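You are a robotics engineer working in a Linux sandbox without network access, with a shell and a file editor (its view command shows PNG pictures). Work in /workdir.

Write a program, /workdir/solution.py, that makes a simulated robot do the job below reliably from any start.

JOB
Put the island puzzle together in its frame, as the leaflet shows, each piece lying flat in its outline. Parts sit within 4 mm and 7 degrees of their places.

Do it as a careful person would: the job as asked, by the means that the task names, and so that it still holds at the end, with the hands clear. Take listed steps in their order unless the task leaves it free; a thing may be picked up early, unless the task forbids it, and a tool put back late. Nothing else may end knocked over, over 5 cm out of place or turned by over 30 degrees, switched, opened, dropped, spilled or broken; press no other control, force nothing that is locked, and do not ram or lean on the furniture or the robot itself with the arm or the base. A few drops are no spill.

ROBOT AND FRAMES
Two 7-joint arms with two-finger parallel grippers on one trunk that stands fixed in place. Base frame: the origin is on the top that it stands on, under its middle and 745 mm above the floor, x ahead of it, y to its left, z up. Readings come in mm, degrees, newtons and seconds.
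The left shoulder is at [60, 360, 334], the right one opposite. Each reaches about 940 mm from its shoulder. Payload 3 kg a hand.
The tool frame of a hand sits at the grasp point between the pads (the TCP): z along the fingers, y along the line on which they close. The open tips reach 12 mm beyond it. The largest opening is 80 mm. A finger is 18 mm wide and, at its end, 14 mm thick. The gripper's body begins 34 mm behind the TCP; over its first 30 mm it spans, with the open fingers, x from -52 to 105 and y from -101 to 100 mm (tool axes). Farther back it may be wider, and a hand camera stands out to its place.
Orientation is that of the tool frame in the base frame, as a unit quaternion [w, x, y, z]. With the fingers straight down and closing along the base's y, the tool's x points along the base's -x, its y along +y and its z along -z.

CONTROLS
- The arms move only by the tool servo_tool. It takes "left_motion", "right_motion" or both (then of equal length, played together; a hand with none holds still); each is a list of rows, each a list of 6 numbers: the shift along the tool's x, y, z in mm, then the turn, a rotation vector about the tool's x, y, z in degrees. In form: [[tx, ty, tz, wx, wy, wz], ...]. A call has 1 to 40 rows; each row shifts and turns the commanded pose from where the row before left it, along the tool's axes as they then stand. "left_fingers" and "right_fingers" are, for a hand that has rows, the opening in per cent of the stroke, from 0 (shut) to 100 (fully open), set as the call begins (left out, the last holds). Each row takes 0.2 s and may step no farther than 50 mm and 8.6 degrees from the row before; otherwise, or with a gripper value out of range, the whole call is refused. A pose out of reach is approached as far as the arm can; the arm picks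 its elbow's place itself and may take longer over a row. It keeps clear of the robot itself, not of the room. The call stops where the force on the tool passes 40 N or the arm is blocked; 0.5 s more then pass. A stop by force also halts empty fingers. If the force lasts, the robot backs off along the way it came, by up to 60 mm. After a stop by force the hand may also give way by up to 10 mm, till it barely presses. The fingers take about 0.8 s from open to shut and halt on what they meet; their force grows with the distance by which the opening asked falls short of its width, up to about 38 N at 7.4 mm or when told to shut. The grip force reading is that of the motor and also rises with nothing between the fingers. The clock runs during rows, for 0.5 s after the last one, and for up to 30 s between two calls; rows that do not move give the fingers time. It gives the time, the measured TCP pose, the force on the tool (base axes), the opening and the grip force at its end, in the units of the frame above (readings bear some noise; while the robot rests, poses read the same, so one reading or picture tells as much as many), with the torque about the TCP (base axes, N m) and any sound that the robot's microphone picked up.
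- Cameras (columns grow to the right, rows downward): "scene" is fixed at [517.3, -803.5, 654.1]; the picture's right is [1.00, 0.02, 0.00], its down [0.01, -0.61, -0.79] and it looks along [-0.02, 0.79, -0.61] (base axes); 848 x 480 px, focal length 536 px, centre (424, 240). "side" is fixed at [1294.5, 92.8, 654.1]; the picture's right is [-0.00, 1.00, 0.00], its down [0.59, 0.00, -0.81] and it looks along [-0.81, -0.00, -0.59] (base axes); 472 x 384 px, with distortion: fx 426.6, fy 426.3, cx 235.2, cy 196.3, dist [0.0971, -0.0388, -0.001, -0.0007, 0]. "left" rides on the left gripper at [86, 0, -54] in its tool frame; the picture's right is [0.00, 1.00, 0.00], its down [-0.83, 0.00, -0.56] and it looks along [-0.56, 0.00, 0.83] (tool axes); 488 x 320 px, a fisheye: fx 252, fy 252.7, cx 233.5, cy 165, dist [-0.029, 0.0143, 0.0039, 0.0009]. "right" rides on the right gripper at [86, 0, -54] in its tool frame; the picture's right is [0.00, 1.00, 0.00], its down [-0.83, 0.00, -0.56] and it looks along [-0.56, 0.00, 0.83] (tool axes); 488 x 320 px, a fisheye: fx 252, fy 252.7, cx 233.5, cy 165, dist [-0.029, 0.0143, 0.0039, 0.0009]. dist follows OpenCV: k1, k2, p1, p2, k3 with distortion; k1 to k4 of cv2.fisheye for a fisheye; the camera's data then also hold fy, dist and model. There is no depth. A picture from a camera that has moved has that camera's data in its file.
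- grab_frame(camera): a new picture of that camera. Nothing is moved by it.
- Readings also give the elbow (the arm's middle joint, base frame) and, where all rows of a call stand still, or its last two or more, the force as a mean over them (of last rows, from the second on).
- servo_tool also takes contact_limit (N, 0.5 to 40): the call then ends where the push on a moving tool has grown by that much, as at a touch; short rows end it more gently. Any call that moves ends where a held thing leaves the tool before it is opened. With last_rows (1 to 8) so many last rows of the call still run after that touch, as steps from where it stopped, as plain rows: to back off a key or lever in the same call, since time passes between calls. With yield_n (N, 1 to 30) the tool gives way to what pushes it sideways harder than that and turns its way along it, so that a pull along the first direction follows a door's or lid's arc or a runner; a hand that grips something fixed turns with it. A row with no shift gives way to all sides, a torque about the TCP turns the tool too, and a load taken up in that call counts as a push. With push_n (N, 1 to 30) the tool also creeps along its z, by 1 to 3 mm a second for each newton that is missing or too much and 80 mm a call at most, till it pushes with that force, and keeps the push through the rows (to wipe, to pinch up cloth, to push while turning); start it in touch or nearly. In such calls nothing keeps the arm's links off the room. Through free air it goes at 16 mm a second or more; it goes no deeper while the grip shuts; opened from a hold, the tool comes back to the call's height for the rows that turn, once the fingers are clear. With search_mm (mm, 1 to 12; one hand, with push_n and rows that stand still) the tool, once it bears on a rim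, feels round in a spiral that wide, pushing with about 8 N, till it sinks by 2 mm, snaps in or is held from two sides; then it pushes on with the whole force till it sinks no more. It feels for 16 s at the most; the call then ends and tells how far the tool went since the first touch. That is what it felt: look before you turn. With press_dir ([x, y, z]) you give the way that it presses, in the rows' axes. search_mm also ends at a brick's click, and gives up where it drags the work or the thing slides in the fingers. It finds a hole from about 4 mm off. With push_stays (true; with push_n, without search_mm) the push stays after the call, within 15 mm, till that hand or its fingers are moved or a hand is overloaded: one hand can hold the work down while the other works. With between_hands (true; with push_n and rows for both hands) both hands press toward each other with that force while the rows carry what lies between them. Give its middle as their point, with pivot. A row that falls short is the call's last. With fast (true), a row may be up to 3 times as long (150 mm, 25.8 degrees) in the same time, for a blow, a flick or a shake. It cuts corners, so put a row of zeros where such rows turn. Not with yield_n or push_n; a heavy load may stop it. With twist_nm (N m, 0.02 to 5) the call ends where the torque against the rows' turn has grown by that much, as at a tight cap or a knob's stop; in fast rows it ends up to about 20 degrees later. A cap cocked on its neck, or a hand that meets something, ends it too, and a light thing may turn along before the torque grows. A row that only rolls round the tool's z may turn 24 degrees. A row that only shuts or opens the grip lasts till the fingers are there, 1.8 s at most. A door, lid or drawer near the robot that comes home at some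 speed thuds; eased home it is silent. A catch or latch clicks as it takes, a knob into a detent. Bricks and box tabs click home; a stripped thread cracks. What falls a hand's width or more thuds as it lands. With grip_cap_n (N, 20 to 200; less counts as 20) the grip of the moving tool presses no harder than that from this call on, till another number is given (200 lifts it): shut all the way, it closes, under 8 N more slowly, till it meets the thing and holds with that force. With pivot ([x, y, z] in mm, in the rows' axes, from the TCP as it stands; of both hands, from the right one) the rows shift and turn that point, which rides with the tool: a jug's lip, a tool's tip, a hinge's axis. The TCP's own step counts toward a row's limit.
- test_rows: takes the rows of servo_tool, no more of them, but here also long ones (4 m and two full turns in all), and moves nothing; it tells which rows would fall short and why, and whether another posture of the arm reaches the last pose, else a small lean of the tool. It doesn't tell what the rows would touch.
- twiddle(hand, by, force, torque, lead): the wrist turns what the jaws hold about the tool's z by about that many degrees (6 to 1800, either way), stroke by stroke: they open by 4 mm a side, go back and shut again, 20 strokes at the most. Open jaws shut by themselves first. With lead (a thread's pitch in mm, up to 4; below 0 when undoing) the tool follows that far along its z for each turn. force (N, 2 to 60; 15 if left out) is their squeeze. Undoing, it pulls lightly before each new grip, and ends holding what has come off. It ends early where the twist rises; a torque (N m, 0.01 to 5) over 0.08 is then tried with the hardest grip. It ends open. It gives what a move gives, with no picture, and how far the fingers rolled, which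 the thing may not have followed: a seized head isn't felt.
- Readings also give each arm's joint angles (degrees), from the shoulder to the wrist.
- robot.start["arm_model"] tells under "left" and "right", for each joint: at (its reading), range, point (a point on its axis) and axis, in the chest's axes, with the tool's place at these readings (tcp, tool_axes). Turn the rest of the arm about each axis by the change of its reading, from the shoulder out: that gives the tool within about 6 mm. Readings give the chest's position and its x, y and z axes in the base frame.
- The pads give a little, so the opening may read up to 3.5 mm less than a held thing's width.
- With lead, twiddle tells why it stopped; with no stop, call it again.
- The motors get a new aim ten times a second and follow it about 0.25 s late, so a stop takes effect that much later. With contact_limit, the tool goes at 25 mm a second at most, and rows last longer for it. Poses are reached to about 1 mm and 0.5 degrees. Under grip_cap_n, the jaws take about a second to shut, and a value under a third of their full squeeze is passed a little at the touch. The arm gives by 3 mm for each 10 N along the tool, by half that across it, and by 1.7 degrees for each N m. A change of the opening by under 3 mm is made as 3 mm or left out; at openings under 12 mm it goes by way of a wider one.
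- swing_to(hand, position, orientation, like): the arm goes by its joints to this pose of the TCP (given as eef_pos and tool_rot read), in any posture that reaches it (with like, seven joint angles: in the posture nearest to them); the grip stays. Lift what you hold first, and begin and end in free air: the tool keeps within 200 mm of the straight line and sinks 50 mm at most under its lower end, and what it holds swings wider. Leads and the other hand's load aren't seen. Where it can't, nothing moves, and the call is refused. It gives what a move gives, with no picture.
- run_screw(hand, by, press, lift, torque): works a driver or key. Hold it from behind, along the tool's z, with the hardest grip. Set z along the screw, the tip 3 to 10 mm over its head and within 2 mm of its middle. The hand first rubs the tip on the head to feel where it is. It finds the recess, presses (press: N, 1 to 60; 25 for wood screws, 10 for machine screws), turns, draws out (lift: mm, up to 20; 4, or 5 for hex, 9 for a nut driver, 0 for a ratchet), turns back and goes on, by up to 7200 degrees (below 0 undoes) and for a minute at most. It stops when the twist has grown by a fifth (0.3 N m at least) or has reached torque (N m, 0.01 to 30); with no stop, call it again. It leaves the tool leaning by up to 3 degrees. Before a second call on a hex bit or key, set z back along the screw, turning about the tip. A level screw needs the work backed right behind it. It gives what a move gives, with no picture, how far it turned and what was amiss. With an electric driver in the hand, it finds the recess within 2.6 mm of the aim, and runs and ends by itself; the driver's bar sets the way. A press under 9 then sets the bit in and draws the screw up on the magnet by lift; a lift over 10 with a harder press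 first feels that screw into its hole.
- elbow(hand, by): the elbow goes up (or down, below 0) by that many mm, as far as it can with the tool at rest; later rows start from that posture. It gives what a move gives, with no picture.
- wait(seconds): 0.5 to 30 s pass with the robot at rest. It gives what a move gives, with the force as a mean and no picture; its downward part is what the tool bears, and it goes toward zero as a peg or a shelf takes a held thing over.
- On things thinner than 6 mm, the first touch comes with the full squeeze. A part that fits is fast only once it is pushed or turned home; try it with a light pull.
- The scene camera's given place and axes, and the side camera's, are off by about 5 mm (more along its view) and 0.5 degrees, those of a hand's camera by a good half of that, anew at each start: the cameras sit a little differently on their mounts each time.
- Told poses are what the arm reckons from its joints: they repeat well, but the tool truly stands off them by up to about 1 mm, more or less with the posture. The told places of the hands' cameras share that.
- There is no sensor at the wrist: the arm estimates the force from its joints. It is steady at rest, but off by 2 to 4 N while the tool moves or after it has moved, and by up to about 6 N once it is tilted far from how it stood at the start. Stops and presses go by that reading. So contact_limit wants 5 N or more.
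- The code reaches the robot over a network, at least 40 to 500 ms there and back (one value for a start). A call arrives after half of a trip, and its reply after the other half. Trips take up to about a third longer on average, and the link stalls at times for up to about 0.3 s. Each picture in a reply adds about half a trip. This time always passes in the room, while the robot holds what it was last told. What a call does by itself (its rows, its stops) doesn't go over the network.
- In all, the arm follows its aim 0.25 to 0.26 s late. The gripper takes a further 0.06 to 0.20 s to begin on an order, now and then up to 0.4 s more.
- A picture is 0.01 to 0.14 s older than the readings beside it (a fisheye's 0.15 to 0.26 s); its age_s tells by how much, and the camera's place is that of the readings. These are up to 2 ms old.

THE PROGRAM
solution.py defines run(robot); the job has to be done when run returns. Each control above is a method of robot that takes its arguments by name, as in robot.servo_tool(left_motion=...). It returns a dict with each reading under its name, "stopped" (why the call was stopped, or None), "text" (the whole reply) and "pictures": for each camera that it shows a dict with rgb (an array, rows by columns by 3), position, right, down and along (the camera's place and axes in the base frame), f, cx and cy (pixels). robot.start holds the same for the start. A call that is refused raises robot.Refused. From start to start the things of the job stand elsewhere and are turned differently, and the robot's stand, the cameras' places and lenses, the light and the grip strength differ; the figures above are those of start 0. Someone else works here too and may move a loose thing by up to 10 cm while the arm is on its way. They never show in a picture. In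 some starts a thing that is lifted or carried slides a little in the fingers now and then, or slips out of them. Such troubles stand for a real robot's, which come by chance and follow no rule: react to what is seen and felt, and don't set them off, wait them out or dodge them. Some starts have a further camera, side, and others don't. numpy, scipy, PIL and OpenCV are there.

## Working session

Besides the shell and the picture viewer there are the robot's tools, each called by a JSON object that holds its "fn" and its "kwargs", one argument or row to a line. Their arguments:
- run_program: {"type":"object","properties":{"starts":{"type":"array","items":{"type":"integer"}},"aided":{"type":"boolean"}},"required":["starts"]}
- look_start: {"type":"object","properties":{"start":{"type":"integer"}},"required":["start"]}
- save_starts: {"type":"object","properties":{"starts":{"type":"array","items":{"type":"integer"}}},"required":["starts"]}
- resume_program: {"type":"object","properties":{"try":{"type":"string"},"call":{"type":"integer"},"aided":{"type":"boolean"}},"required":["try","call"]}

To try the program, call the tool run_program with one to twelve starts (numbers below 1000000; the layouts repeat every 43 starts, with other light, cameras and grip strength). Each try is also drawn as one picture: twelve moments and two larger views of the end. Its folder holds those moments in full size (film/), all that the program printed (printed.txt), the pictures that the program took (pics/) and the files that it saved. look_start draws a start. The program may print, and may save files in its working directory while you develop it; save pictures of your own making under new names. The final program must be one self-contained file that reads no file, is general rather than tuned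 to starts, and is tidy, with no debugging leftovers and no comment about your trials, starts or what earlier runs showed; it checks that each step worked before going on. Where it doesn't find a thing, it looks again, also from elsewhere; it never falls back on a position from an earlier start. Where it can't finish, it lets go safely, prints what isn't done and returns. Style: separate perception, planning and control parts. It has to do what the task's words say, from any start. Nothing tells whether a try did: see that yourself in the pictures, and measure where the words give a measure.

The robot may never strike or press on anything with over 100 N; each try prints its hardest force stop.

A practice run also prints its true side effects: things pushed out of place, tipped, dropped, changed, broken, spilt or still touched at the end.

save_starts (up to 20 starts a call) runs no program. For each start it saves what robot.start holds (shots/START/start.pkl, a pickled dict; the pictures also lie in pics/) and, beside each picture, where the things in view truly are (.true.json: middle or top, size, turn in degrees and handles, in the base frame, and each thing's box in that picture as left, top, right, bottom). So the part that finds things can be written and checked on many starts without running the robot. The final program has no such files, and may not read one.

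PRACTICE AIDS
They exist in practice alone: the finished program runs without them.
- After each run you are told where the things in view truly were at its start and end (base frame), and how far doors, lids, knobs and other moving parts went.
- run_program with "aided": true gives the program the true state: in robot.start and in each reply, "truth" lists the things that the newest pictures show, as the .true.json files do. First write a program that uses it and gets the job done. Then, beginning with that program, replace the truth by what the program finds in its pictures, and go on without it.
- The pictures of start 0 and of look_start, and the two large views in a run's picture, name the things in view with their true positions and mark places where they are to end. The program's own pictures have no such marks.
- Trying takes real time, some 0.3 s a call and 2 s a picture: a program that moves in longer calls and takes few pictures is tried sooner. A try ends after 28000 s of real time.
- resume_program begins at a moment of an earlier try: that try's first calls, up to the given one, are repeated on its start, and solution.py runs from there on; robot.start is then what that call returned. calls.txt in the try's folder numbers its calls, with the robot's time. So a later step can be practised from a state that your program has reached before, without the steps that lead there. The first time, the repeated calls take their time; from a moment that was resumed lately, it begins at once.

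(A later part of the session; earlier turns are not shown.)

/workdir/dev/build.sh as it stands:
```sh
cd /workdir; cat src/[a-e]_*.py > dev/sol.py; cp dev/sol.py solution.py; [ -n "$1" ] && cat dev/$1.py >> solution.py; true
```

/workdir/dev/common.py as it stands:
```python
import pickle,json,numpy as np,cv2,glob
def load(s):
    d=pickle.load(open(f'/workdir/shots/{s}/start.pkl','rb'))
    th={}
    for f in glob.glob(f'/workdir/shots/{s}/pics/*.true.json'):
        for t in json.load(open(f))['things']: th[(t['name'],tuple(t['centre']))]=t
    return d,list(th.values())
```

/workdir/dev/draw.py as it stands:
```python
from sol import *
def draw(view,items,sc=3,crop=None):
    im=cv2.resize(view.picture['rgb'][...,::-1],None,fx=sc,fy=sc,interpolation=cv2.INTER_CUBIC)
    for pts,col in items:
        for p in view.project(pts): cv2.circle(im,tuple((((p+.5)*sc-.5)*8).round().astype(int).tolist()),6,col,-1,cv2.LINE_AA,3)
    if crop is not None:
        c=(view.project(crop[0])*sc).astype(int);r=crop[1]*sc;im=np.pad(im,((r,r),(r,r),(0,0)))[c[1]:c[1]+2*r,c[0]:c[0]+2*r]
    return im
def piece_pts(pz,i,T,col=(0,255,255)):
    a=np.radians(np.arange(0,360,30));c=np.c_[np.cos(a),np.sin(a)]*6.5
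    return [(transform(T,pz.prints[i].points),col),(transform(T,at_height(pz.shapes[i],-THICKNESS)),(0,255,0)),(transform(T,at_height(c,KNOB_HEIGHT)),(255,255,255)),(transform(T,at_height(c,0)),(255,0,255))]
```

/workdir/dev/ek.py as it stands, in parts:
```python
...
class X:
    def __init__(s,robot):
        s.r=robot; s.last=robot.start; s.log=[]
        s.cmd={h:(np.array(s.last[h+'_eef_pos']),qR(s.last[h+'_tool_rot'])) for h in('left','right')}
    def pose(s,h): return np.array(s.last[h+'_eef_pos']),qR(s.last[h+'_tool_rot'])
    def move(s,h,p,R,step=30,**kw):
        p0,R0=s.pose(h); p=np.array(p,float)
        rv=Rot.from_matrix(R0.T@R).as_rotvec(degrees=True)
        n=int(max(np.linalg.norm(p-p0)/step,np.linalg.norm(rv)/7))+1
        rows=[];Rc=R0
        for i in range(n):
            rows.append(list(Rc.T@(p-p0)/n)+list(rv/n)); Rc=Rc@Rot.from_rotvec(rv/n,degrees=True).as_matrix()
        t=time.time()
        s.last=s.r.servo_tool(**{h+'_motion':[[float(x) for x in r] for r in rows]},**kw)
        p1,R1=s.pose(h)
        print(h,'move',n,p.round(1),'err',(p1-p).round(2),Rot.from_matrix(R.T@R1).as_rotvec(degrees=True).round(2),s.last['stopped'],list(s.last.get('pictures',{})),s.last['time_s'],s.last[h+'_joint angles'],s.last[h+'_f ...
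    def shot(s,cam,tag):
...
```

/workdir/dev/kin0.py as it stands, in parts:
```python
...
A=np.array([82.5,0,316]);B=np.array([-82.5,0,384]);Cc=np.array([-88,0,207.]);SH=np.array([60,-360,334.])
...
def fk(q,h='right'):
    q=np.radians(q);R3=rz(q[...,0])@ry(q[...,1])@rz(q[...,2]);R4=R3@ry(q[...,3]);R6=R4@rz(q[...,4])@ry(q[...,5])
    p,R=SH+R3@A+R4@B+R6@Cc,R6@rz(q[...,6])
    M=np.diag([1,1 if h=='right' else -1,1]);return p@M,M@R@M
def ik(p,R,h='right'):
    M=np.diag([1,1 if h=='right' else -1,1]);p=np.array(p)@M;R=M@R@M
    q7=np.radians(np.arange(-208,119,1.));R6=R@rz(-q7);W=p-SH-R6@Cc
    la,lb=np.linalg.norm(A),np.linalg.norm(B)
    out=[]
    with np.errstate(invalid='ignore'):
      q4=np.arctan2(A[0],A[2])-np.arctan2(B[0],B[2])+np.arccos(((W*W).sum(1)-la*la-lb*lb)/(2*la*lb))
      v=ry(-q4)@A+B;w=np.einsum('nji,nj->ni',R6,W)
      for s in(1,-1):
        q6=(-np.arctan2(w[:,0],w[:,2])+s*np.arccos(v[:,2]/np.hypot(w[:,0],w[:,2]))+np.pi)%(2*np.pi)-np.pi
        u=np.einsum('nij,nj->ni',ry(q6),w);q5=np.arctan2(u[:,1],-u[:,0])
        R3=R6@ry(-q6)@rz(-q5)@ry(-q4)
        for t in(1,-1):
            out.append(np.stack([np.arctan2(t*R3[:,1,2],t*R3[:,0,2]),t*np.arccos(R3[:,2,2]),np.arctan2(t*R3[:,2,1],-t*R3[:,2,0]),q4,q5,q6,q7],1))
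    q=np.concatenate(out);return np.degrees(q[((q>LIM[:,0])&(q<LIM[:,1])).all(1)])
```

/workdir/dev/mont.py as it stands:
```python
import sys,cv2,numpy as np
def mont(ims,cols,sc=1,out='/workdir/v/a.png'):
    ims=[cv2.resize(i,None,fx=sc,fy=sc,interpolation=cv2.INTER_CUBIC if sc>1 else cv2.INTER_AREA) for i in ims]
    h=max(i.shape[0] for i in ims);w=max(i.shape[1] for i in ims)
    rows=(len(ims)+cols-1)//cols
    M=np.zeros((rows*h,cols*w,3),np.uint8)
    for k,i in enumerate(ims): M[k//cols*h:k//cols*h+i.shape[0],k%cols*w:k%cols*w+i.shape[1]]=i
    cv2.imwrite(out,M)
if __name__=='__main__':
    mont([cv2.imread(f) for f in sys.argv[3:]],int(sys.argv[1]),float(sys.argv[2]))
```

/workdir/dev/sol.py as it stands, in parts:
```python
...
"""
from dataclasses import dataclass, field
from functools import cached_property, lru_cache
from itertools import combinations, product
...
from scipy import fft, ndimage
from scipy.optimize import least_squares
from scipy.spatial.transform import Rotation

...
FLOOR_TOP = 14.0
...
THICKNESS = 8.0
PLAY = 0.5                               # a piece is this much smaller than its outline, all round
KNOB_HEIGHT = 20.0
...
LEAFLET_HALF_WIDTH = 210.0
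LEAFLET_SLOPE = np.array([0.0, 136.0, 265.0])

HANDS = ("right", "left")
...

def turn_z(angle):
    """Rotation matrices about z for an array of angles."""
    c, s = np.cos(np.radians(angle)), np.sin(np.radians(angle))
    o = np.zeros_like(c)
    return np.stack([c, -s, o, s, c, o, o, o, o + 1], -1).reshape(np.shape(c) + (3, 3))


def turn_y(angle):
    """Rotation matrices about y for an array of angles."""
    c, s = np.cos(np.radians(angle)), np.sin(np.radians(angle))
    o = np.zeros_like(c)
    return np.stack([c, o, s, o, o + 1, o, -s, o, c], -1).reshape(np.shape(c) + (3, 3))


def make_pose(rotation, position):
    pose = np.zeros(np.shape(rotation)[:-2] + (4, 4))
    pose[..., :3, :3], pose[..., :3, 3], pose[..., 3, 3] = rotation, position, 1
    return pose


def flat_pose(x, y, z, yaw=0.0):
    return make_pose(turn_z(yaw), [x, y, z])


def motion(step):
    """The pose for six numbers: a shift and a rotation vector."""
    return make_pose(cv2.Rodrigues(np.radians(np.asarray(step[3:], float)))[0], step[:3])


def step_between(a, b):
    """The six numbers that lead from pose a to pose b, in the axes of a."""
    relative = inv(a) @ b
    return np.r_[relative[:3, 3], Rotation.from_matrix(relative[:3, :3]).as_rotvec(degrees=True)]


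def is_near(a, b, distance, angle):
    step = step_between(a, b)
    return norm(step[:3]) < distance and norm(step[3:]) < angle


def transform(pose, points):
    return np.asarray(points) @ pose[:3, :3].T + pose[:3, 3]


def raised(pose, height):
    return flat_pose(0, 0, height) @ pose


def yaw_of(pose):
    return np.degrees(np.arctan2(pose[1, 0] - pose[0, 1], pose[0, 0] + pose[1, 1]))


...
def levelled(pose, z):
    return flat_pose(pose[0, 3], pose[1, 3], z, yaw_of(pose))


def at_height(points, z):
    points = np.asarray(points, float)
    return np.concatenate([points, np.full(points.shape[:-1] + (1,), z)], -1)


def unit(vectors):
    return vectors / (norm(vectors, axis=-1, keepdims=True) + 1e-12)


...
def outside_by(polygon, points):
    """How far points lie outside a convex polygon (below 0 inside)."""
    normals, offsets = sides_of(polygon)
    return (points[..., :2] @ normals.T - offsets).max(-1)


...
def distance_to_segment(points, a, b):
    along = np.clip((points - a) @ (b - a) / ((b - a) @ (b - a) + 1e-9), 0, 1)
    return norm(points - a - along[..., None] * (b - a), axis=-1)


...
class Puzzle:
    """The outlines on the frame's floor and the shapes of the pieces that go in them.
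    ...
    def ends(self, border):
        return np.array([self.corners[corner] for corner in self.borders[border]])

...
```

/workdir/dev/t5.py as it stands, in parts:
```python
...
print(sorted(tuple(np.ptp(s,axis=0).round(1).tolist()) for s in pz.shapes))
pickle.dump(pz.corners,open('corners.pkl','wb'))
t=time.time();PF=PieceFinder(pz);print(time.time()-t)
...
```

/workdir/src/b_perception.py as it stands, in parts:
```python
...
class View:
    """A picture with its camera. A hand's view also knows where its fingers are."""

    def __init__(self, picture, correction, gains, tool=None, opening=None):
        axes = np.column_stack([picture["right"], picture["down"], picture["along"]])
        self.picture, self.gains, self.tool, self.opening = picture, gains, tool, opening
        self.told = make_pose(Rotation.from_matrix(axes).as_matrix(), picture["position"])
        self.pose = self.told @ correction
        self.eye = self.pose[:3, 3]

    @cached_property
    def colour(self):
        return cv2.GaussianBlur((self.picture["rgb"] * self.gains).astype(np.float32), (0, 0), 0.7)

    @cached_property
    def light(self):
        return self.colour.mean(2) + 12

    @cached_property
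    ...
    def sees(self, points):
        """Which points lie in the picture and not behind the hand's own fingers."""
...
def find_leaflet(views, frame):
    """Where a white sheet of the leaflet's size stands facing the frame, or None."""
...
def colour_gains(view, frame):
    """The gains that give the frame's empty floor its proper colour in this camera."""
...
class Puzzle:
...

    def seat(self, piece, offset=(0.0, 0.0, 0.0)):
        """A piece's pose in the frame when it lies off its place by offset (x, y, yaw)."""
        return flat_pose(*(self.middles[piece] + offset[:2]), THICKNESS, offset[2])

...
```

View /workdir/v/a.png

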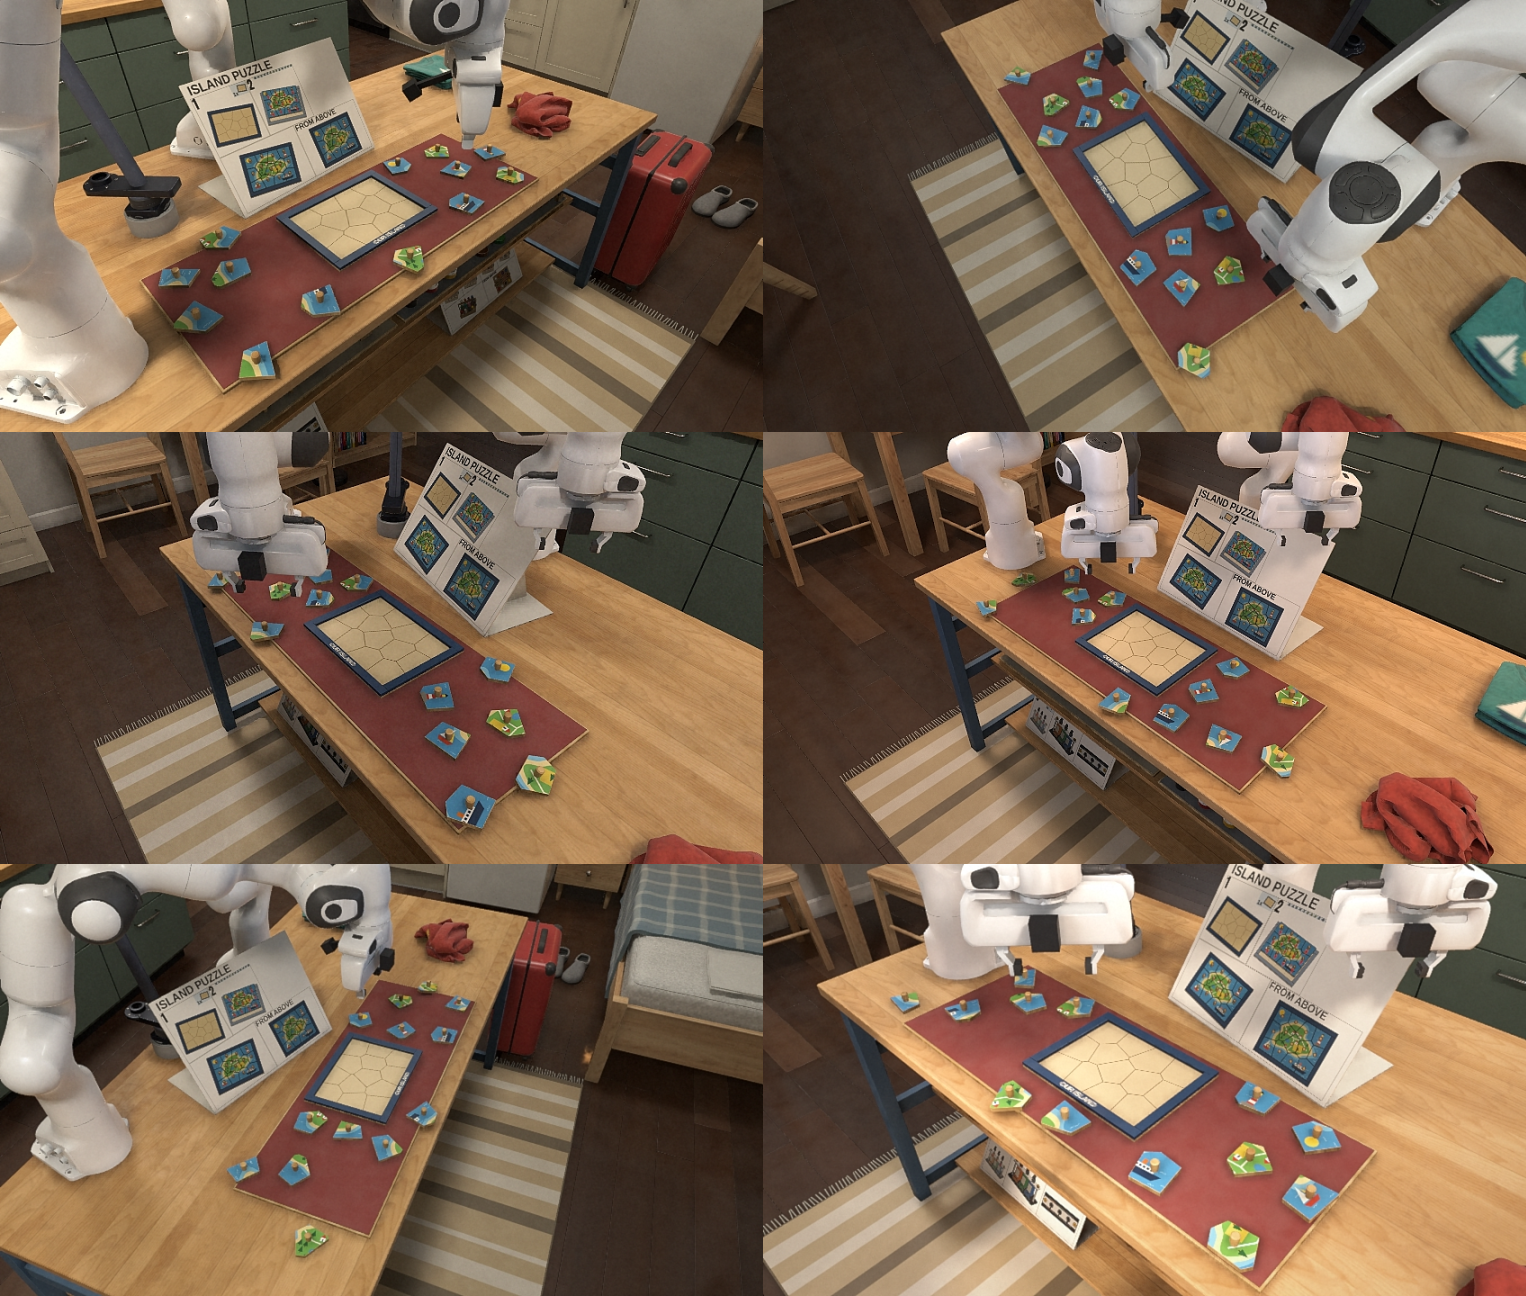

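```bash
cd /workdir/dev && export OMP_NUM_THREADS=1 OPENBLAS_NUM_THREADS=1 && cat > t6.py <<'E'
from sol import *
from common import *
from scipy.optimize import linprog
exec(open('kin0.py').read())
np.set_printoptions(suppress=True,precision=2,linewidth=170)
E=[]
for s in range(33):
    d,th=load(s)
    for h in HANDS: E.append(fk(np.array(d[h+'_joint angles']),h)[0]-d[h+'_eef_pos'])
print(abs(np.array(E)).max(0)); print(d['arm_model']['left']); print([j['range'] for j in d['arm_model']['right']['joints']] if 'joints' in d['arm_model']['right'] else d['arm_model']['right'])
pz=Puzzle(pickle.load(open('corners.pkl','rb')))
def sides(i):
    for b in pz.borders:
        if i in b:
            a,c=pz.ends(b);n=unit((c-a)[::-1]*[1,-1]);n*=np.sign(n@(a-pz.middles[i]));yield sum(b)-i,n
def lp(order,reach=4):
    N=13;A=[];B=[]
    for i in range(N):
        for j,n in sides(i):
            r=np.zeros((N,5));r[i,:2]=n
            if j>=0:r[j,:2]=-n
            A.append(np.r_[r.ravel(),0]);B.append(PLAY*(1+(j>=0)))
            if j<0 or order.index(j)<order.index(i):
                r[i]=[0,0,*n,1];A.append(np.r_[r.ravel(),0]);B.append(B[-1])
        r=np.zeros((N,5));r[i,4]=-1;A.append(np.r_[r.ravel(),1]);B.append(0)
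    x=linprog(np.r_[np.tile([0,0,0,0,-.1],N),-1],A,B,bounds=[(-1.5,1.5)]*0+[(-1.5,1.5),(-1.5,1.5),(-reach,reach),(-reach,reach),(0,3)]*N+[(0,3)])
    return -x.fun,x.x[:-1].reshape(N,5)
def ent(i,placed):
    S=[(n,PLAY*(1+(j>=0))) for j,n in sides(i) if j<0 or j in placed]
    return -linprog([0,0,-1],[[*n,1] for n,g in S]+[[0,0,1]],[g for n,g in S]+[3],bounds=[(-5,5)]*2+[(0,3)]).fun
print(np.array(pz.middles).T)
for last in (6,3,9):
    order=[last];rest=set(range(13))-{last}
    while rest:
        p=max(rest,key=lambda p:ent(p,rest)-1e-3*norm(pz.middles[p]-pz.middles[last]));order.insert(0,p);rest.remove(p)
    f,x=lp(order,5);print(order,f);print(x[order].T)
order=sorted(range(13),key=lambda p:-norm(pz.middles[p]-pz.middles[6]));f,x=lp(order,5);print(order,f);print(x[order].T)
E
python t6.py
```

```text
[0.64 1.37 0.78]
{'at': [-4.45, -29.91, 0.81, 146.16, 0.44, 63.73, -3.96], 'range': [[-164.0, 164.0], [-99.0, 99.0], [-164.0, 164.0], [6.0, 174.0], [-164.0, 164.0], [-33.0, 179.0], [-209.0, 119.0]], 'point': [[60.0, 360.0, 0.0], [60.0, 360.0, 0.0], [-97.1, 347.8, 274.0], [-25.7, 352.2, 315.1], [354.3, 377.7, 219.2], [354.3, 377.7, 219.2], [442.1, 383.8, 112.2]], 'axis': [[0.0, 0.0, -1.0], [-0.0775, 0.997, 0.0], [0.4971, 0.0387, -0.8668], [-0.0653, 0.9978, 0.007], [-0.8947, -0.0617, 0.4423], [-0.0687, 0.9976, 0.0001], [-0.0002, -0.0001, 1.0]], 'slides': [False, False, False, False, False, False, False], 'tcp': [442.2, 383.8, 12.2], 'tool_axes': [[-1.0, 0.0003, -0.0002], [0.0003, 1.0, 0.0001], [0.0002, 0.0001, -1.0]]}
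{'at': [29.99, 15.79, 5.73, 105.01, -1.83, 59.26, 36.5], 'range': [[-164.0, 164.0], [-99.0, 99.0], [-164.0, 164.0], [6.0, 174.0], [-164.0, 164.0], [-33.0, 179.0], [-209.0, 119.0]], 'point': [[60.0, -360.0, 0.0], [60.0, -360.0, 0.0], [134.5, -317.0, 304.1], [198.8, -270.4, 281.8], [499.8, -51.4, 156.5], [499.8, -51.4, 156.5], [570.6, 0.9, 49.5]], 'axis': [[0.0, 0.0, 1.0], [-0.4999, 0.8661, 0.0], [0.2357, 0.1361, 0.9623], [-0.5806, 0.8137, 0.0272], [0.6916, 0.5106, -0.5108], [-0.594, 0.8045, -0.0002], [0.0004, 0.0, -1.0]], 'slides': [False, False, False, False, False, False, False], 'tcp': [570.7, 0.9, -50.5], 'tool_axes': [[-1.0, 0.001, -0.0004], [0.001, 1.0, 0.0], [0.0004, 0.0, -1.0]]}
[[-87.71 -94.59 -91.7  -46.4  -31.99 -30.29  -1.72  25.29  29.24  51.28  88.    89.44  99.27]
 [-63.61  -5.4   60.53  17.56 -55.9   68.21  -7.63  56.44 -63.28   1.07  63.33 -58.24   4.31]]
[2, 1, 0, 4, 8, 11, 12, 10, 5, 7, 9, 3, 6] 4.49394550521918
[[-0.5  -0.5  -0.5  -0.48 -1.5   0.5   0.5   0.5   0.46  0.46 -0.03 -1.5  -1.5 ]
 [ 0.36  0.37 -0.5  -0.5  -0.5  -0.5  -1.5   0.5   0.5   0.5  -1.5   0.76 -1.05]
 [ 5.    5.    5.    5.    5.   -1.42 -5.   -5.    5.    0.09 -0.26  0.13 -0.98]
 [-5.   -5.    0.97  2.5   5.    5.    5.   -1.49 -5.   -5.   -0.41  0.1   0.49]
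 [ 3.    3.    1.47  3.    3.    1.92  3.    1.99  3.    2.31  1.47  1.47  1.59]]
[2, 1, 0, 4, 8, 11, 12, 10, 5, 7, 9, 6, 3] 4.49394550521918
[[-0.5  -0.5  -0.5  -0.48 -1.5   0.5   0.5   0.5   0.46  0.46 -0.03  0.23 -0.77]
 [ 0.12  0.37 -0.5  -0.5  -0.5  -0.5  -1.5   0.5   0.5   0.5  -1.5  -0.64 -1.5 ]
 [ 5.    5.    5.    5.    5.   -1.42 -5.   -5.    5.    0.09 -0.26 -0.98  0.13]
 [-5.   -5.    0.97  2.5   5.    5.    5.   -1.49 -5.   -5.   -0.41  0.49  0.1 ]
 [ 3.    3.    1.47  3.    3.    1.92  3.    1.99  3.    2.31  1.47  1.59  1.47]]
[2, 1, 0, 4, 8, 11, 12, 10, 5, 7, 3, 6, 9] 4.49394550521918
[[-0.5  -0.5  -0.5  -0.48 -1.5   0.5   0.5   0.5   0.46  0.46 -1.5  -1.5  -1.5 ]
 [ 0.36  0.37 -0.5  -0.5  -0.5  -0.5  -1.5   0.5   0.5   0.5   0.76 -1.05 -1.5 ]
 [ 5.    5.    5.    5.    5.   -1.42 -5.   -5.    5.    0.09  0.13 -0.98 -0.26]
 [-5.   -5.    0.97  2.5   5.    5.    5.   -1.49 -5.   -5.    0.1   0.49 -0.41]
 [ 3.    3.    1.47  3.    3.    1.92  3.    1.99  3.    2.31  1.47  1.59  1.47]]
[10, 2, 11, 0, 12, 1, 5, 7, 8, 4, 9, 3, 6] 4.265012726087322
[[ 0.03 -0.22 -0.3   0.56  0.5  -0.5  -1.23 -0.    0.71  0.49  1.08 -0.94 -1.5 ]
 [ 0.5   0.5  -0.5  -0.5   1.5   0.01  0.5   0.5  -0.5  -0.5  -0.83 -1.46 -0.46]
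 [-5.    5.   -5.    5.   -0.85  0.92  5.   -0.98 -5.    0.61  0.01 -0.    0.6 ]
 [-5.   -5.    5.    5.   -0.02  0.   -5.   -5.    5.    0.85  0.1  -0.24 -0.15]
 [ 3.    3.    3.    3.    1.35  1.42  3.    2.91  3.    1.35  1.35  1.35  1.35]]
```

```bash
cd /workdir && cat > src/c_planning.py <<'E'

# ======================================================================================
# Planning
# ======================================================================================

# ---- The order of the pieces and their room in the frame -----------------------------

ENTRY_REACH = 5.0    # a piece may go down this far beside its place and slide in
AMPLE_ROOM = 3.0


def best_entry(puzzle, piece, placed):
    """The offset at which a piece goes down with the most room round it, and that room."""
    rows, gaps = [], []
    for other, normal, gap in puzzle.sides(piece):
        if other < 0 or other in placed:
            rows.append([*normal, *-normal, 1])
            gaps.append(gap + normal @ placed.get(other, np.zeros(2))[:2])
    x = linprog([0.02] * 4 + [-1], rows + [[0, 0, 0, 0, 1]], gaps + [AMPLE_ROOM],
                bounds=[(0, ENTRY_REACH)] * 4 + [(None, None)]).x
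    return np.r_[x[:2] - x[2:4], 0.0], x[4]


def placing_order(puzzle):
    """The reverse of taking the puzzle apart from its middle, the loosest piece first."""
    rest, order = {piece: np.zeros(3) for piece in puzzle.pieces}, []
    while rest:
        order.insert(0, max(rest, key=lambda piece: best_entry(puzzle, piece, rest)[1]
                            - norm(puzzle.middles[piece]) / 1000))
        del rest[order[0]]
    return order


def packing(puzzle, order):
    """Offsets, within their play, at which the pieces leave most room for those that follow."""
    rows, gaps = [], []
    for rank, piece in enumerate(order):
        for other, normal, gap in puzzle.sides(piece):
            row = np.zeros((len(order), 5))    # a piece's offset at rest and on entry, and its room
            row[piece, :2] = normal
            if other >= 0:
                row[other, :2] = -normal
            rows.append(np.r_[row.ravel(), 0])
            gaps.append(gap)
            if other not in order[rank:]:
                for own, least in ((1, 0), (0, 1)):
                    row[piece] = [0, 0, *normal, own]
                    rows.append(np.r_[row.ravel(), least])
                    gaps.append(gap)
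    bounds = [(-3 * PLAY, 3 * PLAY)] * 2 + [(-ENTRY_REACH, ENTRY_REACH)] * 2 + [(0, AMPLE_ROOM)]
    x = linprog([0, 0, 0, 0, -0.1] * len(order) + [-1], rows, gaps,
                bounds=bounds * len(order) + bounds[-1:]).x
    return at_height(x[:-1].reshape(-1, 5)[:, :2], 0.0)


# ---- The arms ------------------------------------------------------------------------

SHOULDER = np.array([60.0, -360.0, 334.0])    # of the right arm; the left is its mirror image
UPPER_ARM = np.array([82.5, 0.0, 316.0])
FOREARM = np.array([-82.5, 0.0, 384.0])
WRIST = np.array([-88.0, 0.0, 207.0])
MIRROR = {"right": np.eye(4), "left": np.diag([1.0, -1, 1, 1])}
JOINT_LOW = np.array([-164.0, -99, -164, 6, -164, -33, -209])
JOINT_HIGH = np.array([164.0, 99, 164, 174, 164, 179, 119])
PARKED = np.array([-35.0, -35, 0, 135, 0, 80, -45])
CAMERA = np.array([86.0, 0.0, -54.0])
UPRIGHT_LEAN = 27.0    # at this lean the free part of the hand's picture looks straight down

# Balls (x, y, z, radius) that cover the gripper's body, its camera and the wrist, in tool axes.
HAND_BALLS = np.array([
    [0, -80, -56, 22], [0, -40, -56, 22], [0, 40, -56, 22], [0, 80, -56, 22],
    [0, -68, -82, 36], [0, 68, -82, 36], [-34, -12, -50, 18], [-34, 12, -50, 18],
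    [92, -10, -56, 17], [92, 10, -56, 17], [92, 0, -76, 30],
    [0, -50, -150, 50], [0, 50, -150, 50], [0, 0, -220, 62]], float)


def tool_axes(yaw, lean):
    """Fingers down, the camera's side turned to yaw + 180 and raised by lean."""
    return turn_z(yaw) @ np.diag([-1.0, 1, -1]) @ turn_y(lean)


def chain(posture):
    """For postures of the right arm: the joints' axes, points on them, and the tool's pose."""
    axes, points = [], []
    rotation, point = np.eye(3), np.broadcast_to(SHOULDER, posture.shape[:-1] + (3,))
    for joint, link in enumerate([None, None, UPPER_ARM, FOREARM, None, WRIST, None]):
        rotation = rotation @ (turn_y if joint % 2 else turn_z)(posture[..., joint])
        axes.append(rotation[..., 2 - joint % 2])
        points.append(point)
        if link is not None:
            point = point + rotation @ link
    return np.stack(axes, -2), np.stack(points, -2), make_pose(rotation, point)


def tool_pose(hand, posture):
    return MIRROR[hand] @ chain(posture)[2] @ MIRROR[hand]


def joint_room(posture):
    return np.minimum(posture - JOINT_LOW, JOINT_HIGH - posture).min(-1)


def postures_for(hand, pose):
    """The postures that reach a pose, over the range of the last joint."""
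    pose = MIRROR[hand] @ pose @ MIRROR[hand]
    q7 = np.arange(JOINT_LOW[6], JOINT_HIGH[6], 3.0)
    flange = pose[:3, :3] @ turn_z(-q7)
    wrist = pose[:3, 3] - SHOULDER - flange @ WRIST
    upper, fore = norm(UPPER_ARM), norm(FOREARM)
    found = []
    with np.errstate(invalid="ignore"):
        bend = np.arccos(((wrist ** 2).sum(1) - upper ** 2 - fore ** 2) / (2 * upper * fore))
        q4 = np.degrees(bend + np.arctan2(*UPPER_ARM[::2]) - np.arctan2(*FOREARM[::2]))
        along = (turn_y(-q4) @ UPPER_ARM + FOREARM)[:, 2]
        local = np.einsum("nji,nj->ni", flange, wrist)
        spread = np.arccos(along / np.hypot(local[:, 0], local[:, 2]))
        for flip, back in product((1, -1), repeat=2):
            q6 = wrapped(np.degrees(flip * spread - np.arctan2(local[:, 0], local[:, 2])))
            across = np.einsum("nij,nj->ni", turn_y(q6), local)
            q5 = np.degrees(np.arctan2(across[:, 1], -across[:, 0]))
            rest = flange @ turn_y(-q6) @ turn_z(-q5) @ turn_y(-q4)
            shoulder = np.degrees([np.arctan2(back * rest[:, 1, 2], back * rest[:, 0, 2]),
                                   back * np.arccos(rest[:, 2, 2]),
                                   np.arctan2(back * rest[:, 2, 1], -back * rest[:, 2, 0])])
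            found.append(np.column_stack([*shoulder, q4, q5, q6, q7]))
    found = np.concatenate(found)
    return found[joint_room(found) > 4]


def follow(hand, postures, paths):
    """The postures (start, step, joint) that the servo takes along paths, and which keep up."""
    paths, taken = MIRROR[hand] @ paths @ MIRROR[hand], []
    keeps_up = np.ones(len(postures), bool)
    for aims in np.moveaxis(paths, 1, 0):
        before = postures
        for _ in range(3):
            axes, points, tool = chain(postures)
            levers = np.cross(axes, tool[:, None, :3, 3] - points) / 1000
            slopes = np.concatenate([levers, axes], -1)
            turn = np.cross(tool[:, :3, :3], aims[:, :3, :3], axis=1).sum(2) / 2
            error = np.hstack([(aims - tool)[:, :3, 3] / 1000, turn])[..., None]
            square = np.swapaxes(slopes, 1, 2) @ slopes + 1e-4 * np.eye(6)
            postures = postures + np.degrees(slopes @ np.linalg.solve(square, error))[..., 0]
        keeps_up &= (abs(error).max((1, 2)) < 0.001) & (abs(postures - before).max(1) < 20)
        keeps_up &= joint_room(postures) > 3
        taken.append(postures)
    return np.stack(taken, 1), keeps_up


def awkwardness(posture):
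    """Small for a posture with the elbow up, well bent, and all joints far from their ends."""
    q = np.moveaxis(posture, -1, 0)
    return (abs(q[2]) / 60 + abs(q[4]) / 90 + np.maximum(55 - q[3], 0) / 10
            + np.maximum(20 - joint_room(posture), 0) / 10)


def crowding(clearance):
    return np.where(clearance > 0, np.maximum(1 - clearance / 50, 0) * 3, np.inf)


def body_balls(hand, posture):
    """Middles and radii of balls that cover an arm: the hand's, then from the wrist up."""
    _, points, tool = chain(posture)
    elbow, wrist = points[..., 3:4, :], points[..., 4:5, :]
    middles = np.concatenate([
        HAND_BALLS[:, :3] @ np.swapaxes(tool[..., :3, :3], -1, -2) + tool[..., None, :3, 3],
        wrist + np.linspace(0, 1, 5)[:, None] * (elbow - wrist), (elbow + SHOULDER) / 2], -2)
    return middles @ MIRROR[hand][:3, :3], np.r_[HAND_BALLS[:, 3], 95, 100, 95, 100, 100, 90]


# ---- Ways among the things on the table ----------------------------------------------

TRAVEL_HEIGHT = FLOOR_TOP + 2 * THICKNESS + KNOB_HEIGHT + 10    # of a carried piece's top
LOOK_HEIGHT = 55.0                                              # of the hand over its grasp


@dataclass
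class Stance:
    """A hand at a pose. For a grasp, grip is the tool's pose on the piece."""
    cost: float
    hand: str
    pose: np.ndarray
    posture: np.ndarray
    grip: np.ndarray = None


def grip_pose(yaw, lean):
    """The tool on a knob, the finger tips just clear of the piece."""
    height = 3.0 + 8 * np.cos(np.radians(lean)) + 9 * abs(np.sin(np.radians(lean)))
    return make_pose(tool_axes(yaw, lean), [0, 0, height]) @ flat_pose(0, 0, -4)


def carry_ways(start, goal):
    """Ways (cost, poses) for a piece from above start to above goal, turning either way."""
    start, goal = (levelled(pose, max(TRAVEL_HEIGHT, pose[2, 3])) for pose in (start, goal))
    turn = wrapped(yaw_of(goal) - yaw_of(start))
    aside = unit((goal - start)[1::-1, 3] * [1, -1])
    for detour, turn in product((0, 90, -90), (turn, turn - np.copysign(360, turn))):
        middle = (start + goal)[:2, 3] / 2 + detour * aside
        via = flat_pose(*middle, TRAVEL_HEIGHT, yaw_of(start) + turn / 2)
        yield abs(detour) / 60 + abs(turn) / 180, [start, via, goal]


class Planner:
    """Chooses hands, postures and ways that keep clear of everything known."""

    YAWS = np.arange(0.0, 360.0, 15.0)
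    MAST = (((0, 0, 0), (-170, 0, 950), 60), ((-80, 0, 60), (45, 0, 60), 80))
    BASE_RADIUS = 103.0
    LEAFLET_MARGIN = 25.0

    def __init__(self, postures, leaflet, knobs):
        self.postures, self.leaflet, self.knobs = postures, leaflet, np.reshape(knobs, (-1, 3))

    def leaflet_distance(self, points):
        if self.leaflet is None:
            return points[..., 2] - LEAFLET_SLOPE[2] - self.LEAFLET_MARGIN
        local = transform(inv(self.leaflet), points)
        section = np.array([[0, 0], [LEAFLET_DEPTH, 0], LEAFLET_SLOPE[1:]])
        beside = np.min([distance_to_segment(local[..., 1:], a, b)
                         for a, b in combinations(section, 2)], 0)
        beside *= outside_by(section, local[..., 1:]) > 0
        beyond = np.maximum(abs(local[..., 0]) - LEAFLET_HALF_WIDTH, 0)
        return np.hypot(beside, beyond) - self.LEAFLET_MARGIN

    def clearance(self, hand, posture):
        """The room round an arm while the other is parked. Room over low things counts fourfold."""
        middles, radii = body_balls(hand, posture)
        room = [self.leaflet_distance(middles) - radii]
        room += [distance_to_segment(middles, np.array(a), np.array(b)) - radius - radii
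                 for a, b, radius in self.MAST]
        for side in HANDS:
            shoulder = transform(MIRROR[side], SHOULDER)
            gap = distance_to_segment(middles, shoulder * [1, 1, 0], shoulder) - radii
            if side == hand:
                gap = gap[..., :len(HAND_BALLS)]
            else:
                others, sizes = body_balls(side, PARKED)
                room.append((norm(middles[..., None, :] - others[-10:], axis=-1)
                             - sizes[-10:]).min(-1) - radii - 40)
            room.append(gap - self.BASE_RADIUS)
        low = middles[..., 2] - FLOOR_TOP - THICKNESS
        near = low - radii < 45
        if len(self.knobs):
            low[near] = np.minimum(low[near], cdist(middles[near], self.knobs).min(1) - 12)
        room.append(4 * (low - radii))
        return np.concatenate(room, -1).min(-1)

    def stances(self, hand, pose, cost=0.0, grip=None):
        """The best posture for a pose in each of the wrist's ways of lying."""
        postures = postures_for(hand, pose)
        costs = awkwardness(postures) + abs(postures - self.postures[hand]).sum(1) / 300
        postures, costs = postures[costs < 9], costs[costs < 9]
        costs += crowding(self.clearance(hand, postures)) + cost
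        kinds = np.round(postures[:, 4] / 130)
        chosen = [np.where(kinds == kind, costs, np.inf).argmin()
                  for kind in set(kinds[np.isfinite(costs)])]
        return [Stance(costs[i], hand, pose, postures[i], grip) for i in chosen]

    def viewpoints(self, target, distance, hands=HANDS, yaw=None, lean=UPRIGHT_LEAN):
        """Stances that look at a place from a distance, those nearest to yaw and lean first."""
        found = []
        for hand, turn, extra in product(hands, self.YAWS, (0, -14, 14, -28)):
            axes = tool_axes((yaw or 0.0) + turn, lean + extra)
            eye = target - distance * (axes @ turn_y(-UPRIGHT_LEAN))[:, 2]
            cost = abs(extra) / 10 + (0 if yaw is None else abs(wrapped(turn)) / 15)
            found += self.stances(hand, make_pose(axes, eye - axes @ CAMERA), cost)
        return sorted(found, key=lambda stance: stance.cost)

    def path_costs(self, hand, postures, paths):
        taken, keeps_up = follow(hand, postures, paths)
        costs, taken = np.full(len(postures), np.inf), taken[keeps_up]
        costs[keeps_up] = (crowding(self.clearance(hand, taken).min(1)) + awkwardness(taken).max(1)
                           + awkwardness(taken[:, -1]))
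        return costs

    def grasps(self, start, goal):
        """Stances over a piece at start from which it can be taken to goal, the best first."""
        found = []
        for hand in HANDS:
            stances = []
            for yaw, lean in product(self.YAWS, (18, 8, 0, 27, -10, -16, -22)):
                grip = grip_pose(yaw, lean)
                stances += self.stances(hand, raised(start @ grip, LOOK_HEIGHT),
                                        abs(lean - 18) / 12, grip)
            if not stances:
                continue
            grips = np.array([stance.grip for stance in stances])[:, None]
            postures = np.array([stance.posture for stance in stances])
            for extra, way in carry_ways(start, goal):
                if extra < 1.5 or len(found) < 5:
                    path = steps_along([raised(start, LOOK_HEIGHT), start, *way, goal], 30, 10)
                    costs = self.path_costs(hand, postures, path @ grips) + extra
                    found += [replace(stance, cost=stance.cost + cost)
                              for stance, cost in zip(stances, costs) if cost < np.inf]
        return sorted(found, key=lambda stance: stance.cost)

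    def carry(self, hand, grip, start, goal):
        """The tool's way with a held piece to above goal, or None."""
        best_cost, best = np.inf, None
        for extra, way in carry_ways(start, goal):
            path = steps_along([start, *way, goal], 30, 10) @ grip
            cost = self.path_costs(hand, self.postures[hand][None], path[None])[0] + extra
            if cost < best_cost:
                best_cost, best = cost, [pose @ grip for pose in way]
        return best

    def swing_cost(self, hand, a, b):
        """The cost of going from one posture to another with all joints moving evenly."""
        share = np.linspace(0, 1, int(abs(b - a)[:6].max() / 3) + 8)
        postures = a + share[:, None] * (b - a)
        places, room = tool_pose(hand, postures)[:, :3, 3], self.clearance(hand, postures)
        from_ends = cdist(places, places[[0, -1]]).min(1)
        lowest = min(places[0, 2], places[-1, 2], 80) - 3 + np.minimum(from_ends / 10, 25)
        if (places[:, 2] < lowest).any() or room.min() < min(0, room[0] - 1):
            return np.inf
        return 1 + abs(b - a).max() / 100 + np.maximum(1 - room / 40, 0).mean() * 4

    def route(self, hand, goal):
        """Postures to swing through with an empty hand, the last being goal, or None."""
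        nodes = [self.postures[hand], goal]
        for end in nodes[:2]:
            pose = tool_pose(hand, end)
            for height in (pose[2, 3] + 80, max(pose[2, 3] + 40, 400)):
                path = steps_along([pose, raised(pose, height - pose[2, 3])], 25, 10)
                taken, keeps_up = follow(hand, end[None], path[None])
                nodes += list(taken[keeps_up, -1])
            bearing = np.degrees(np.arctan2(*(chain(end)[2][:3, 3] - SHOULDER)[1::-1]))
            nodes += [np.r_[bearing, PARKED[1:6], end[6]], np.r_[bearing, 5, 0, 125, 0, 50, end[6]]]
        nodes = nodes[:2] + [node for node in nodes[2:] + [PARKED]
                             if self.clearance(hand, node) > 5 and joint_room(node) > 3]
        costs = [[self.swing_cost(hand, a, b) if i != j and j > 0 and i != 1 else np.inf
                  for j, b in enumerate(nodes)] for i, a in enumerate(nodes)]
        _, previous = dijkstra(np.array(costs), indices=0, return_predecessors=True)
        route, node = [], 1
        while node > 0:
            route.insert(0, nodes[node])
            node = previous[node]
        return route if node == 0 else None

E
python - <<'E'
p='src/a_head.py';s=open(p).read()
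s=s.replace("from dataclasses import dataclass, field","from dataclasses import dataclass, replace")
s=s.replace("cached_property, lru_cache","cached_property")
s=s.replace("from scipy.optimize import least_squares\n","from scipy.optimize import least_squares, linprog\nfrom scipy.sparse.csgraph import dijkstra\nfrom scipy.spatial.distance import cdist\n")
s=s.replace("LEAFLET_SLOPE =","LEAFLET_DEPTH = 195.0\nLEAFLET_SLOPE =")
s=s.replace('''def is_near(''','''def steps_along(poses, shift, turn):
    """Poses that lead from the first of poses through the others in steps of at most this size."""
    steps = []
    for a, b in zip(poses, poses[1:]):
        step = step_between(a, b)
        count = int(max(norm(step[:3]) / shift, norm(step[3:]) / turn)) + 1
        steps += [a @ motion(step * (i + 1) / count) for i in range(count)]
    return np.array(steps)


def is_near(''')
s=s.replace('''def turn_z(''','''def wrapped(angle):
    return (angle + 180) % 360 - 180


def turn_z(''')
open(p,'w').write(s+"\n")
p='src/b_perception.py';s=open(p).read()
s=s.replace('''    def seat(self''','''    def sides(self, piece):
        """For each side of a piece: the area beyond it, its outward normal and the gap there."""
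        for border in self.borders:
            if piece in border:
                a, b = self.ends(border)
                normal, other = unit((b - a)[::-1] * [1, -1]), sum(border) - piece
                normal *= np.sign(normal @ (a - self.middles[piece]))
                yield other, normal, PLAY if other < 0 else 2 * PLAY

    def seat(self''')
open(p,'w').write(s)
E
sh dev/build.sh; cd dev; cat > truthp.py <<'E'
from sol import *
from common import *
np.set_printoptions(suppress=True,precision=1,linewidth=170)
pz=Puzzle(pickle.load(open('/workdir/dev/corners.pkl','rb')))
def layout(s):
    d,th=load(s);T=[x for x in th if x['name']=='puzzle frame'][0];F=flat_pose(*T['centre'][:2],FLOOR_TOP,T['yaw'])
    V=[View(p,np.eye(4),np.ones(3)) for k,p in d['pictures'].items() if k in('scene','side')]
    TL=[x for x in th if 'leaflet' in x['name']]
    L=flat_pose(*TL[0]['centre'][:2],0,TL[0]['yaw'])@flat_pose(0,-96,0) if TL else find_leaflet([View(v.picture,np.eye(4),colour_gains(v,F)) for v in V],F)
    P={}
    for t in th:
        if 'piece' in t['name']:
            p=min(pz.pieces,key=lambda p:norm(np.ptp(pz.shapes[p],axis=0)-t['size'][:2]))
            c=(pz.shapes[p].min(0)+pz.shapes[p].max(0))/2
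            P[p]=flat_pose(*t['centre'][:2],t['centre'][2]-6,t['yaw'])@flat_pose(*-c,0)
    return F,L,P
E
cat > t7.py <<'E'
from truthp import *
import sys,time
order=placing_order(pz);print(order);print(packing(pz,order)[order].T)
for s in map(int,sys.argv[1:]):
    F,L,P=layout(s);post={h:PARKED for h in HANDS};print('start',s,len(P))
    placed=[]
    for p in order:
        if p not in P: continue
        st=P.pop(p);kn=[transform(x,[0,0,13]) for x in list(P.values())+[F@pz.seat(k) for k in placed]]
        pl=Planner(post,L,kn);t=time.time();G=pl.grasps(st,F@pz.seat(p));t1=time.time();placed.append(p)
        r=norm(st[:2,3]-SHOULDER[:2])
        if not G: print('  ',p,st[:3,3],round(r),'NONE');continue
        g=G[0];R=pl.route(g.hand,g.posture)
        lean=np.degrees(np.arcsin(g.grip[2,0]))
        print('  ',p,st[:3,3],round(r),len(G),g.hand,round(g.cost,1),round(lean),g.posture.round(),R and len(R),round(t1-t,1),round(time.time()-t1,1))
        post={h:PARKED for h in HANDS};post[g.hand]=g.posture
        pl=Planner(post,L,kn);q=follow(g.hand,g.posture[None],(steps_along([raised(st,55),st],30,10)@g.grip)[None])[0][0,-1];post[g.hand]=q
        w=pl.carry(g.hand,g.grip,st,F@pz.seat(p))
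        post[g.hand]=follow(g.hand,q[None],steps_along([st@g.grip]+w+[raised(w[-1],50)],30,10)[None])[0][0,-1]
E
export OMP_NUM_THREADS=1 OPENBLAS_NUM_THREADS=1; python t7.py 3 8
```

```text
[2, 1, 0, 4, 8, 11, 12, 10, 5, 7, 9, 3, 6]
[[-0.5 -0.5 -0.5 -0.5 -1.5  0.5  0.5  0.5  0.5  0.5 -0.  -1.5 -1.5]
 [ 0.4  0.4 -0.5 -0.5 -0.5 -0.5 -1.5  0.5  0.5  0.5 -1.5  0.8 -1.1]
 [ 0.   0.   0.   0.   0.   0.   0.   0.   0.   0.   0.   0.   0. ]]
start 3 13
   2 [456.7 183.2  17. ] 673 477 left 1.2 18 [ 30.  16.  -5. 137.  -2.  45.  -8.] 1 0.9 0.1
   1 [ 672.7 -223.3   17. ] 628 354 right 1.7 18 [14. 42. -2. 91.  4. 65.  4.] 1 0.6 0.1
   0 [618.7 270.3  17. ] 842 312 left 1.2 18 [  9.  32.   1. 108.   0.  58.   1.] 1 0.9 0.1
   4 [ 511.2 -309.5   17. ] 454 323 right 1.6 18 [ 14.  17.  -5. 135. -12.  44. -23.] 1 0.7 0.1
   8 [ 564.7 -223.3   17. ] 523 504 right 2.1 18 [ 23.  25.  -5. 122. -14.  47. -32.] 1 0.8 0.1
   11 [672.5 183.   17. ] 819 372 left 1.0 18 [18. 43. -1. 88. -1. 66. -5.] 1 0.8 0.1
   12 [ 456.5 -390.4   17. ] 398 226 right 1.6 18 [  0.  11.  -4. 144.  -2.  43.  -5.] 1 0.8 0.1
   10 [564.9 183.   17. ] 741 445 left 1.2 18 [ 22.  27.  -0. 117. -10.  52. -20.] 1 0.7 0.1
   5 [ 654.  -443.5   17. ] 600 340 right 3.1 18 [-11.  31.  -0. 113.  28.  42.  61.] 1 0.8 0.1
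   7 [ 457.  -223.1   17. ] 420 493 right 0.9 18 [ 18.  14.   2. 140.  -9.  44. -11.] 1 0.9 0.1
   9 [683.4 410.4  16. ] 991 240 left 1.7 18 [ -1.  38.  -0.  99. -16.  56. -38.] 1 0.7 0.1
   3 [ 619.2 -309.6   17. ] 561 274 right 1.4 18 [  8.  30.   0. 112. -13.  53. -26.] 1 0.7 0.1
   6 [513.8 298.2  17. ] 799 370 left 3.1 18 [  7.  14.   2. 142. -39.  30. -53.] 1 1.0 0.1
start 8 13
   2 [594.1 230.3  17. ] 796 256 left 1.4 18 [ 16.  30.  -2. 112.  -1.  56.  -5.] 1 0.7 0.1
   1 [696.7 -39.3  17. ] 713 420 right 1.1 18 [28. 60. -1. 57. -2. 80. -8.] 1 0.7 0.1
   0 [811.2 179.6  17. ] 925 98 left 5.1 18 [  14.   51.    0.   83.  -16.   31. -140.] 1 0.5 0.1
   4 [ 283.9 -156.8   17. ] 302 341 left 1.3 18 [ 62.  30.   1. 113.  16.  51.  34.] 1 0.8 0.1
   8 [ 383.  -133.3   17. ] 395 564 left 1.1 18 [ 61.  32.  -0. 110. -20.  49. -44.] 1 0.9 0.1
   11 [746.5  77.4  17. ] 814 256 left 1.7 18 [  22.   45.    0.   95.   -1.   22. -179.] 1 0.6 0.1
   12 [ 188.4 -174.5   17. ] 226 125 left 2.3 18 [ 68.  26.   5. 123.  24.  39.  55.] 1 0.8 0.1
   10 [670.3 153.9  17. ] 798 337 left 0.9 18 [ 24.  42.  -2.  92. -12.  60. -35.] 1 0.6 0.1
   5 [ 335.7 -389.8   17. ] 277 113 right 5.7 27 [  7.   0. -17. 161.  14.  45.  10.] 1 0.8 0.1
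   7 [306.5 -56.6  17. ] 391 457 right 1.2 18 [ 57.  10.  -4. 146.  -6.  41. -11.] 1 0.9 0.1
   9 [868.9 284.7  15. ] 1034 13 left 6.9 18 [   7.   59.   -1.   67.  -13.   39. -140.] 1 0.5 0.1
   3 [ 190.4 -310.2    8. ] 140 6 left 10.6 -22 [  73.   44.    2.   93.   28.   49. -113.] 2 0.7 0.1
   6 [693.5 345.8  17. ] 948 141 left 2.5 18 [ 10.  39.  -6.  97. -12.  55. -44.] 1 0.6 0.1
```

```bash
cd /workdir/dev && export OMP_NUM_THREADS=1 OPENBLAS_NUM_THREADS=1; (python t7.py $(seq 0 2 32) > o1.txt 2>&1 &  python t7.py $(seq 1 2 31) > o2.txt 2>&1; wait); cat o1.txt o2.txt | python -c "
import sys,re
for l in sys.stdin:
    if l.startswith('start'): s=l.strip();continue
    m=re.search(r'(left|right) ([\d.]+)',l)
    if 'NONE' in l or 'None' in l or 'rror' in l or (m and float(m[2])>7): print(s,l,end='')
"
```

```text
start 0 13    1 [ 188.4 -270.2   17. ] 157 14 left 10.8 -10 [ 66.  35.  11. 109.   5.  34. -77.] 1 0.7 0.1
start 2 13    11 [816.4 189.5  17. ] 935 16 left 9.5 27 [  16.   52.   -1.   81.  -36.   35. -101.] 1 0.5 0.1
start 2 13    9 [876.4 315.6  17. ] 1060 NONE
start 4 12    11 [899.  212.3  17. ] 1016 NONE
start 6 13    9 [879.3 217.9  17. ] 1003 NONE
start 8 13    3 [ 190.4 -310.2    8. ] 140 6 left 10.6 -22 [  73.   44.    2.   93.   28.   49. -113.] 2 0.7 0.1
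start 10 13    12 [ 90.4 -69.7   8. ] 292 NONE
start 12 13    9 [875.5 169.1  17. ] 972 NONE
start 16 13    5 [ 186.9 -249.3   17. ] 168 40 left 7.2 -10 [ 75.  32.   2. 114.  15.  32. -80.] 1 0.7 0.1
start 24 13    0 [830.7 136.6  17. ] 917 12 left 7.8 18 [  15.   56.    1.   75.    2.   32. -188.] 1 0.5 0.1
start 24 13    5 [ 231.  -319.6   14. ] 176 28 left 7.8 27 [ 73.  40.   3. 103.  45.  23.  97.] 1 0.8 0.1
start 24 13    9 [892.5 227.6  17. ] 1019 NONE
start 26 13    9 [854.4 294.1  15. ] 1029 21 left 8.0 18 [ -14.   59.   24.   75.  -23.   34. -188.] 1 0.5 0.1
start 30 13    1 [ 214.6 -359.8    8. ] 155 5 left 9.8 -16 [ 59.  51.  20.  85.  -0.  40. -71.] 1 0.7 0.1
start 30 13    6 [869.8 222.   17. ] 997 2 left 13.3 27 [   9.   57.    0.   75.  -10.   21. -164.] 1 0.6 0.1
start 32 13    5 [ 213.3 -379.9   12. ] 155 1 right 19.1 -16 [  35.   17.  -48.  159. -158.  -27.  -32.] None 0.7 0.1
start 19 13    5 [ 227.1 -338.4   11. ] 169 25 left 7.8 -10 [ 60.  48.  18.  88.  -6.  43. -71.] 2 0.7 0.1
start 27 13    5 [ 222.3 -450.3    8. ] 186 2 right 20.8 27 [ 44. -59. -93. 170. -70.  81.  34.] 1 0.6 0.1
start 27 13    9 [841.  138.8  17. ] 927 6 left 8.1 27 [  15.   56.    1.   75.  -30.   28. -128.] 1 0.5 0.1
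```

```bash
cd /workdir/dev && export OMP_NUM_THREADS=1 OPENBLAS_NUM_THREADS=1; cat > t6.py <<'E'
from truthp import *
from draw import draw
from mont import mont
ims=[]
def box(lo,hi):
    P=[]
    for ax in range(3):
        for a,b in product((0,1),repeat=2):
            p=np.array([lo,hi],float);o=[i for i in range(3) if i!=ax];q=np.zeros((12,3));q[:,ax]=np.linspace(lo[ax],hi[ax],12);q[:,o[0]]=p[a,o[0]];q[:,o[1]]=p[b,o[1]];P.append(q)
    return np.concatenate(P)
for s in [10]+list(range(33)):
    d,th=load(s)
    for k in ('scene','side'):
        if k not in d['pictures']: continue
        v=View(d['pictures'][k],np.eye(4),np.ones(3));c=np.array([10,0,70.])
        F=[t for t in th if 'frame' in t['name']][0]
        if v.sees(c[None])[0] and F['yaw']==45 and (norm(v.eye)<1200 or s==10) and len(ims)<9:
            print(s,k,v.eye);ims.append(draw(v,[(box((-100,-35,55),(80,35,105)),(0,255,255))],3,(c,80)))
mont(ims,3)
E
python t6.py
```

```text
10 scene [1273.5  141.9  826.2]
10 side [1829.6  234.4 1320.8]
0 scene [ 517.3 -803.5  654.1]
2 side [ 272.6 -560.3  864.7]
10 scene [1273.5  141.9  826.2]
10 side [1829.6  234.4 1320.8]
12 side [ 148.4 -696.2  712. ]
16 scene [ 388.1 -772.3  656.7]
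27 side [ 186.1 -851.   678.4]
```

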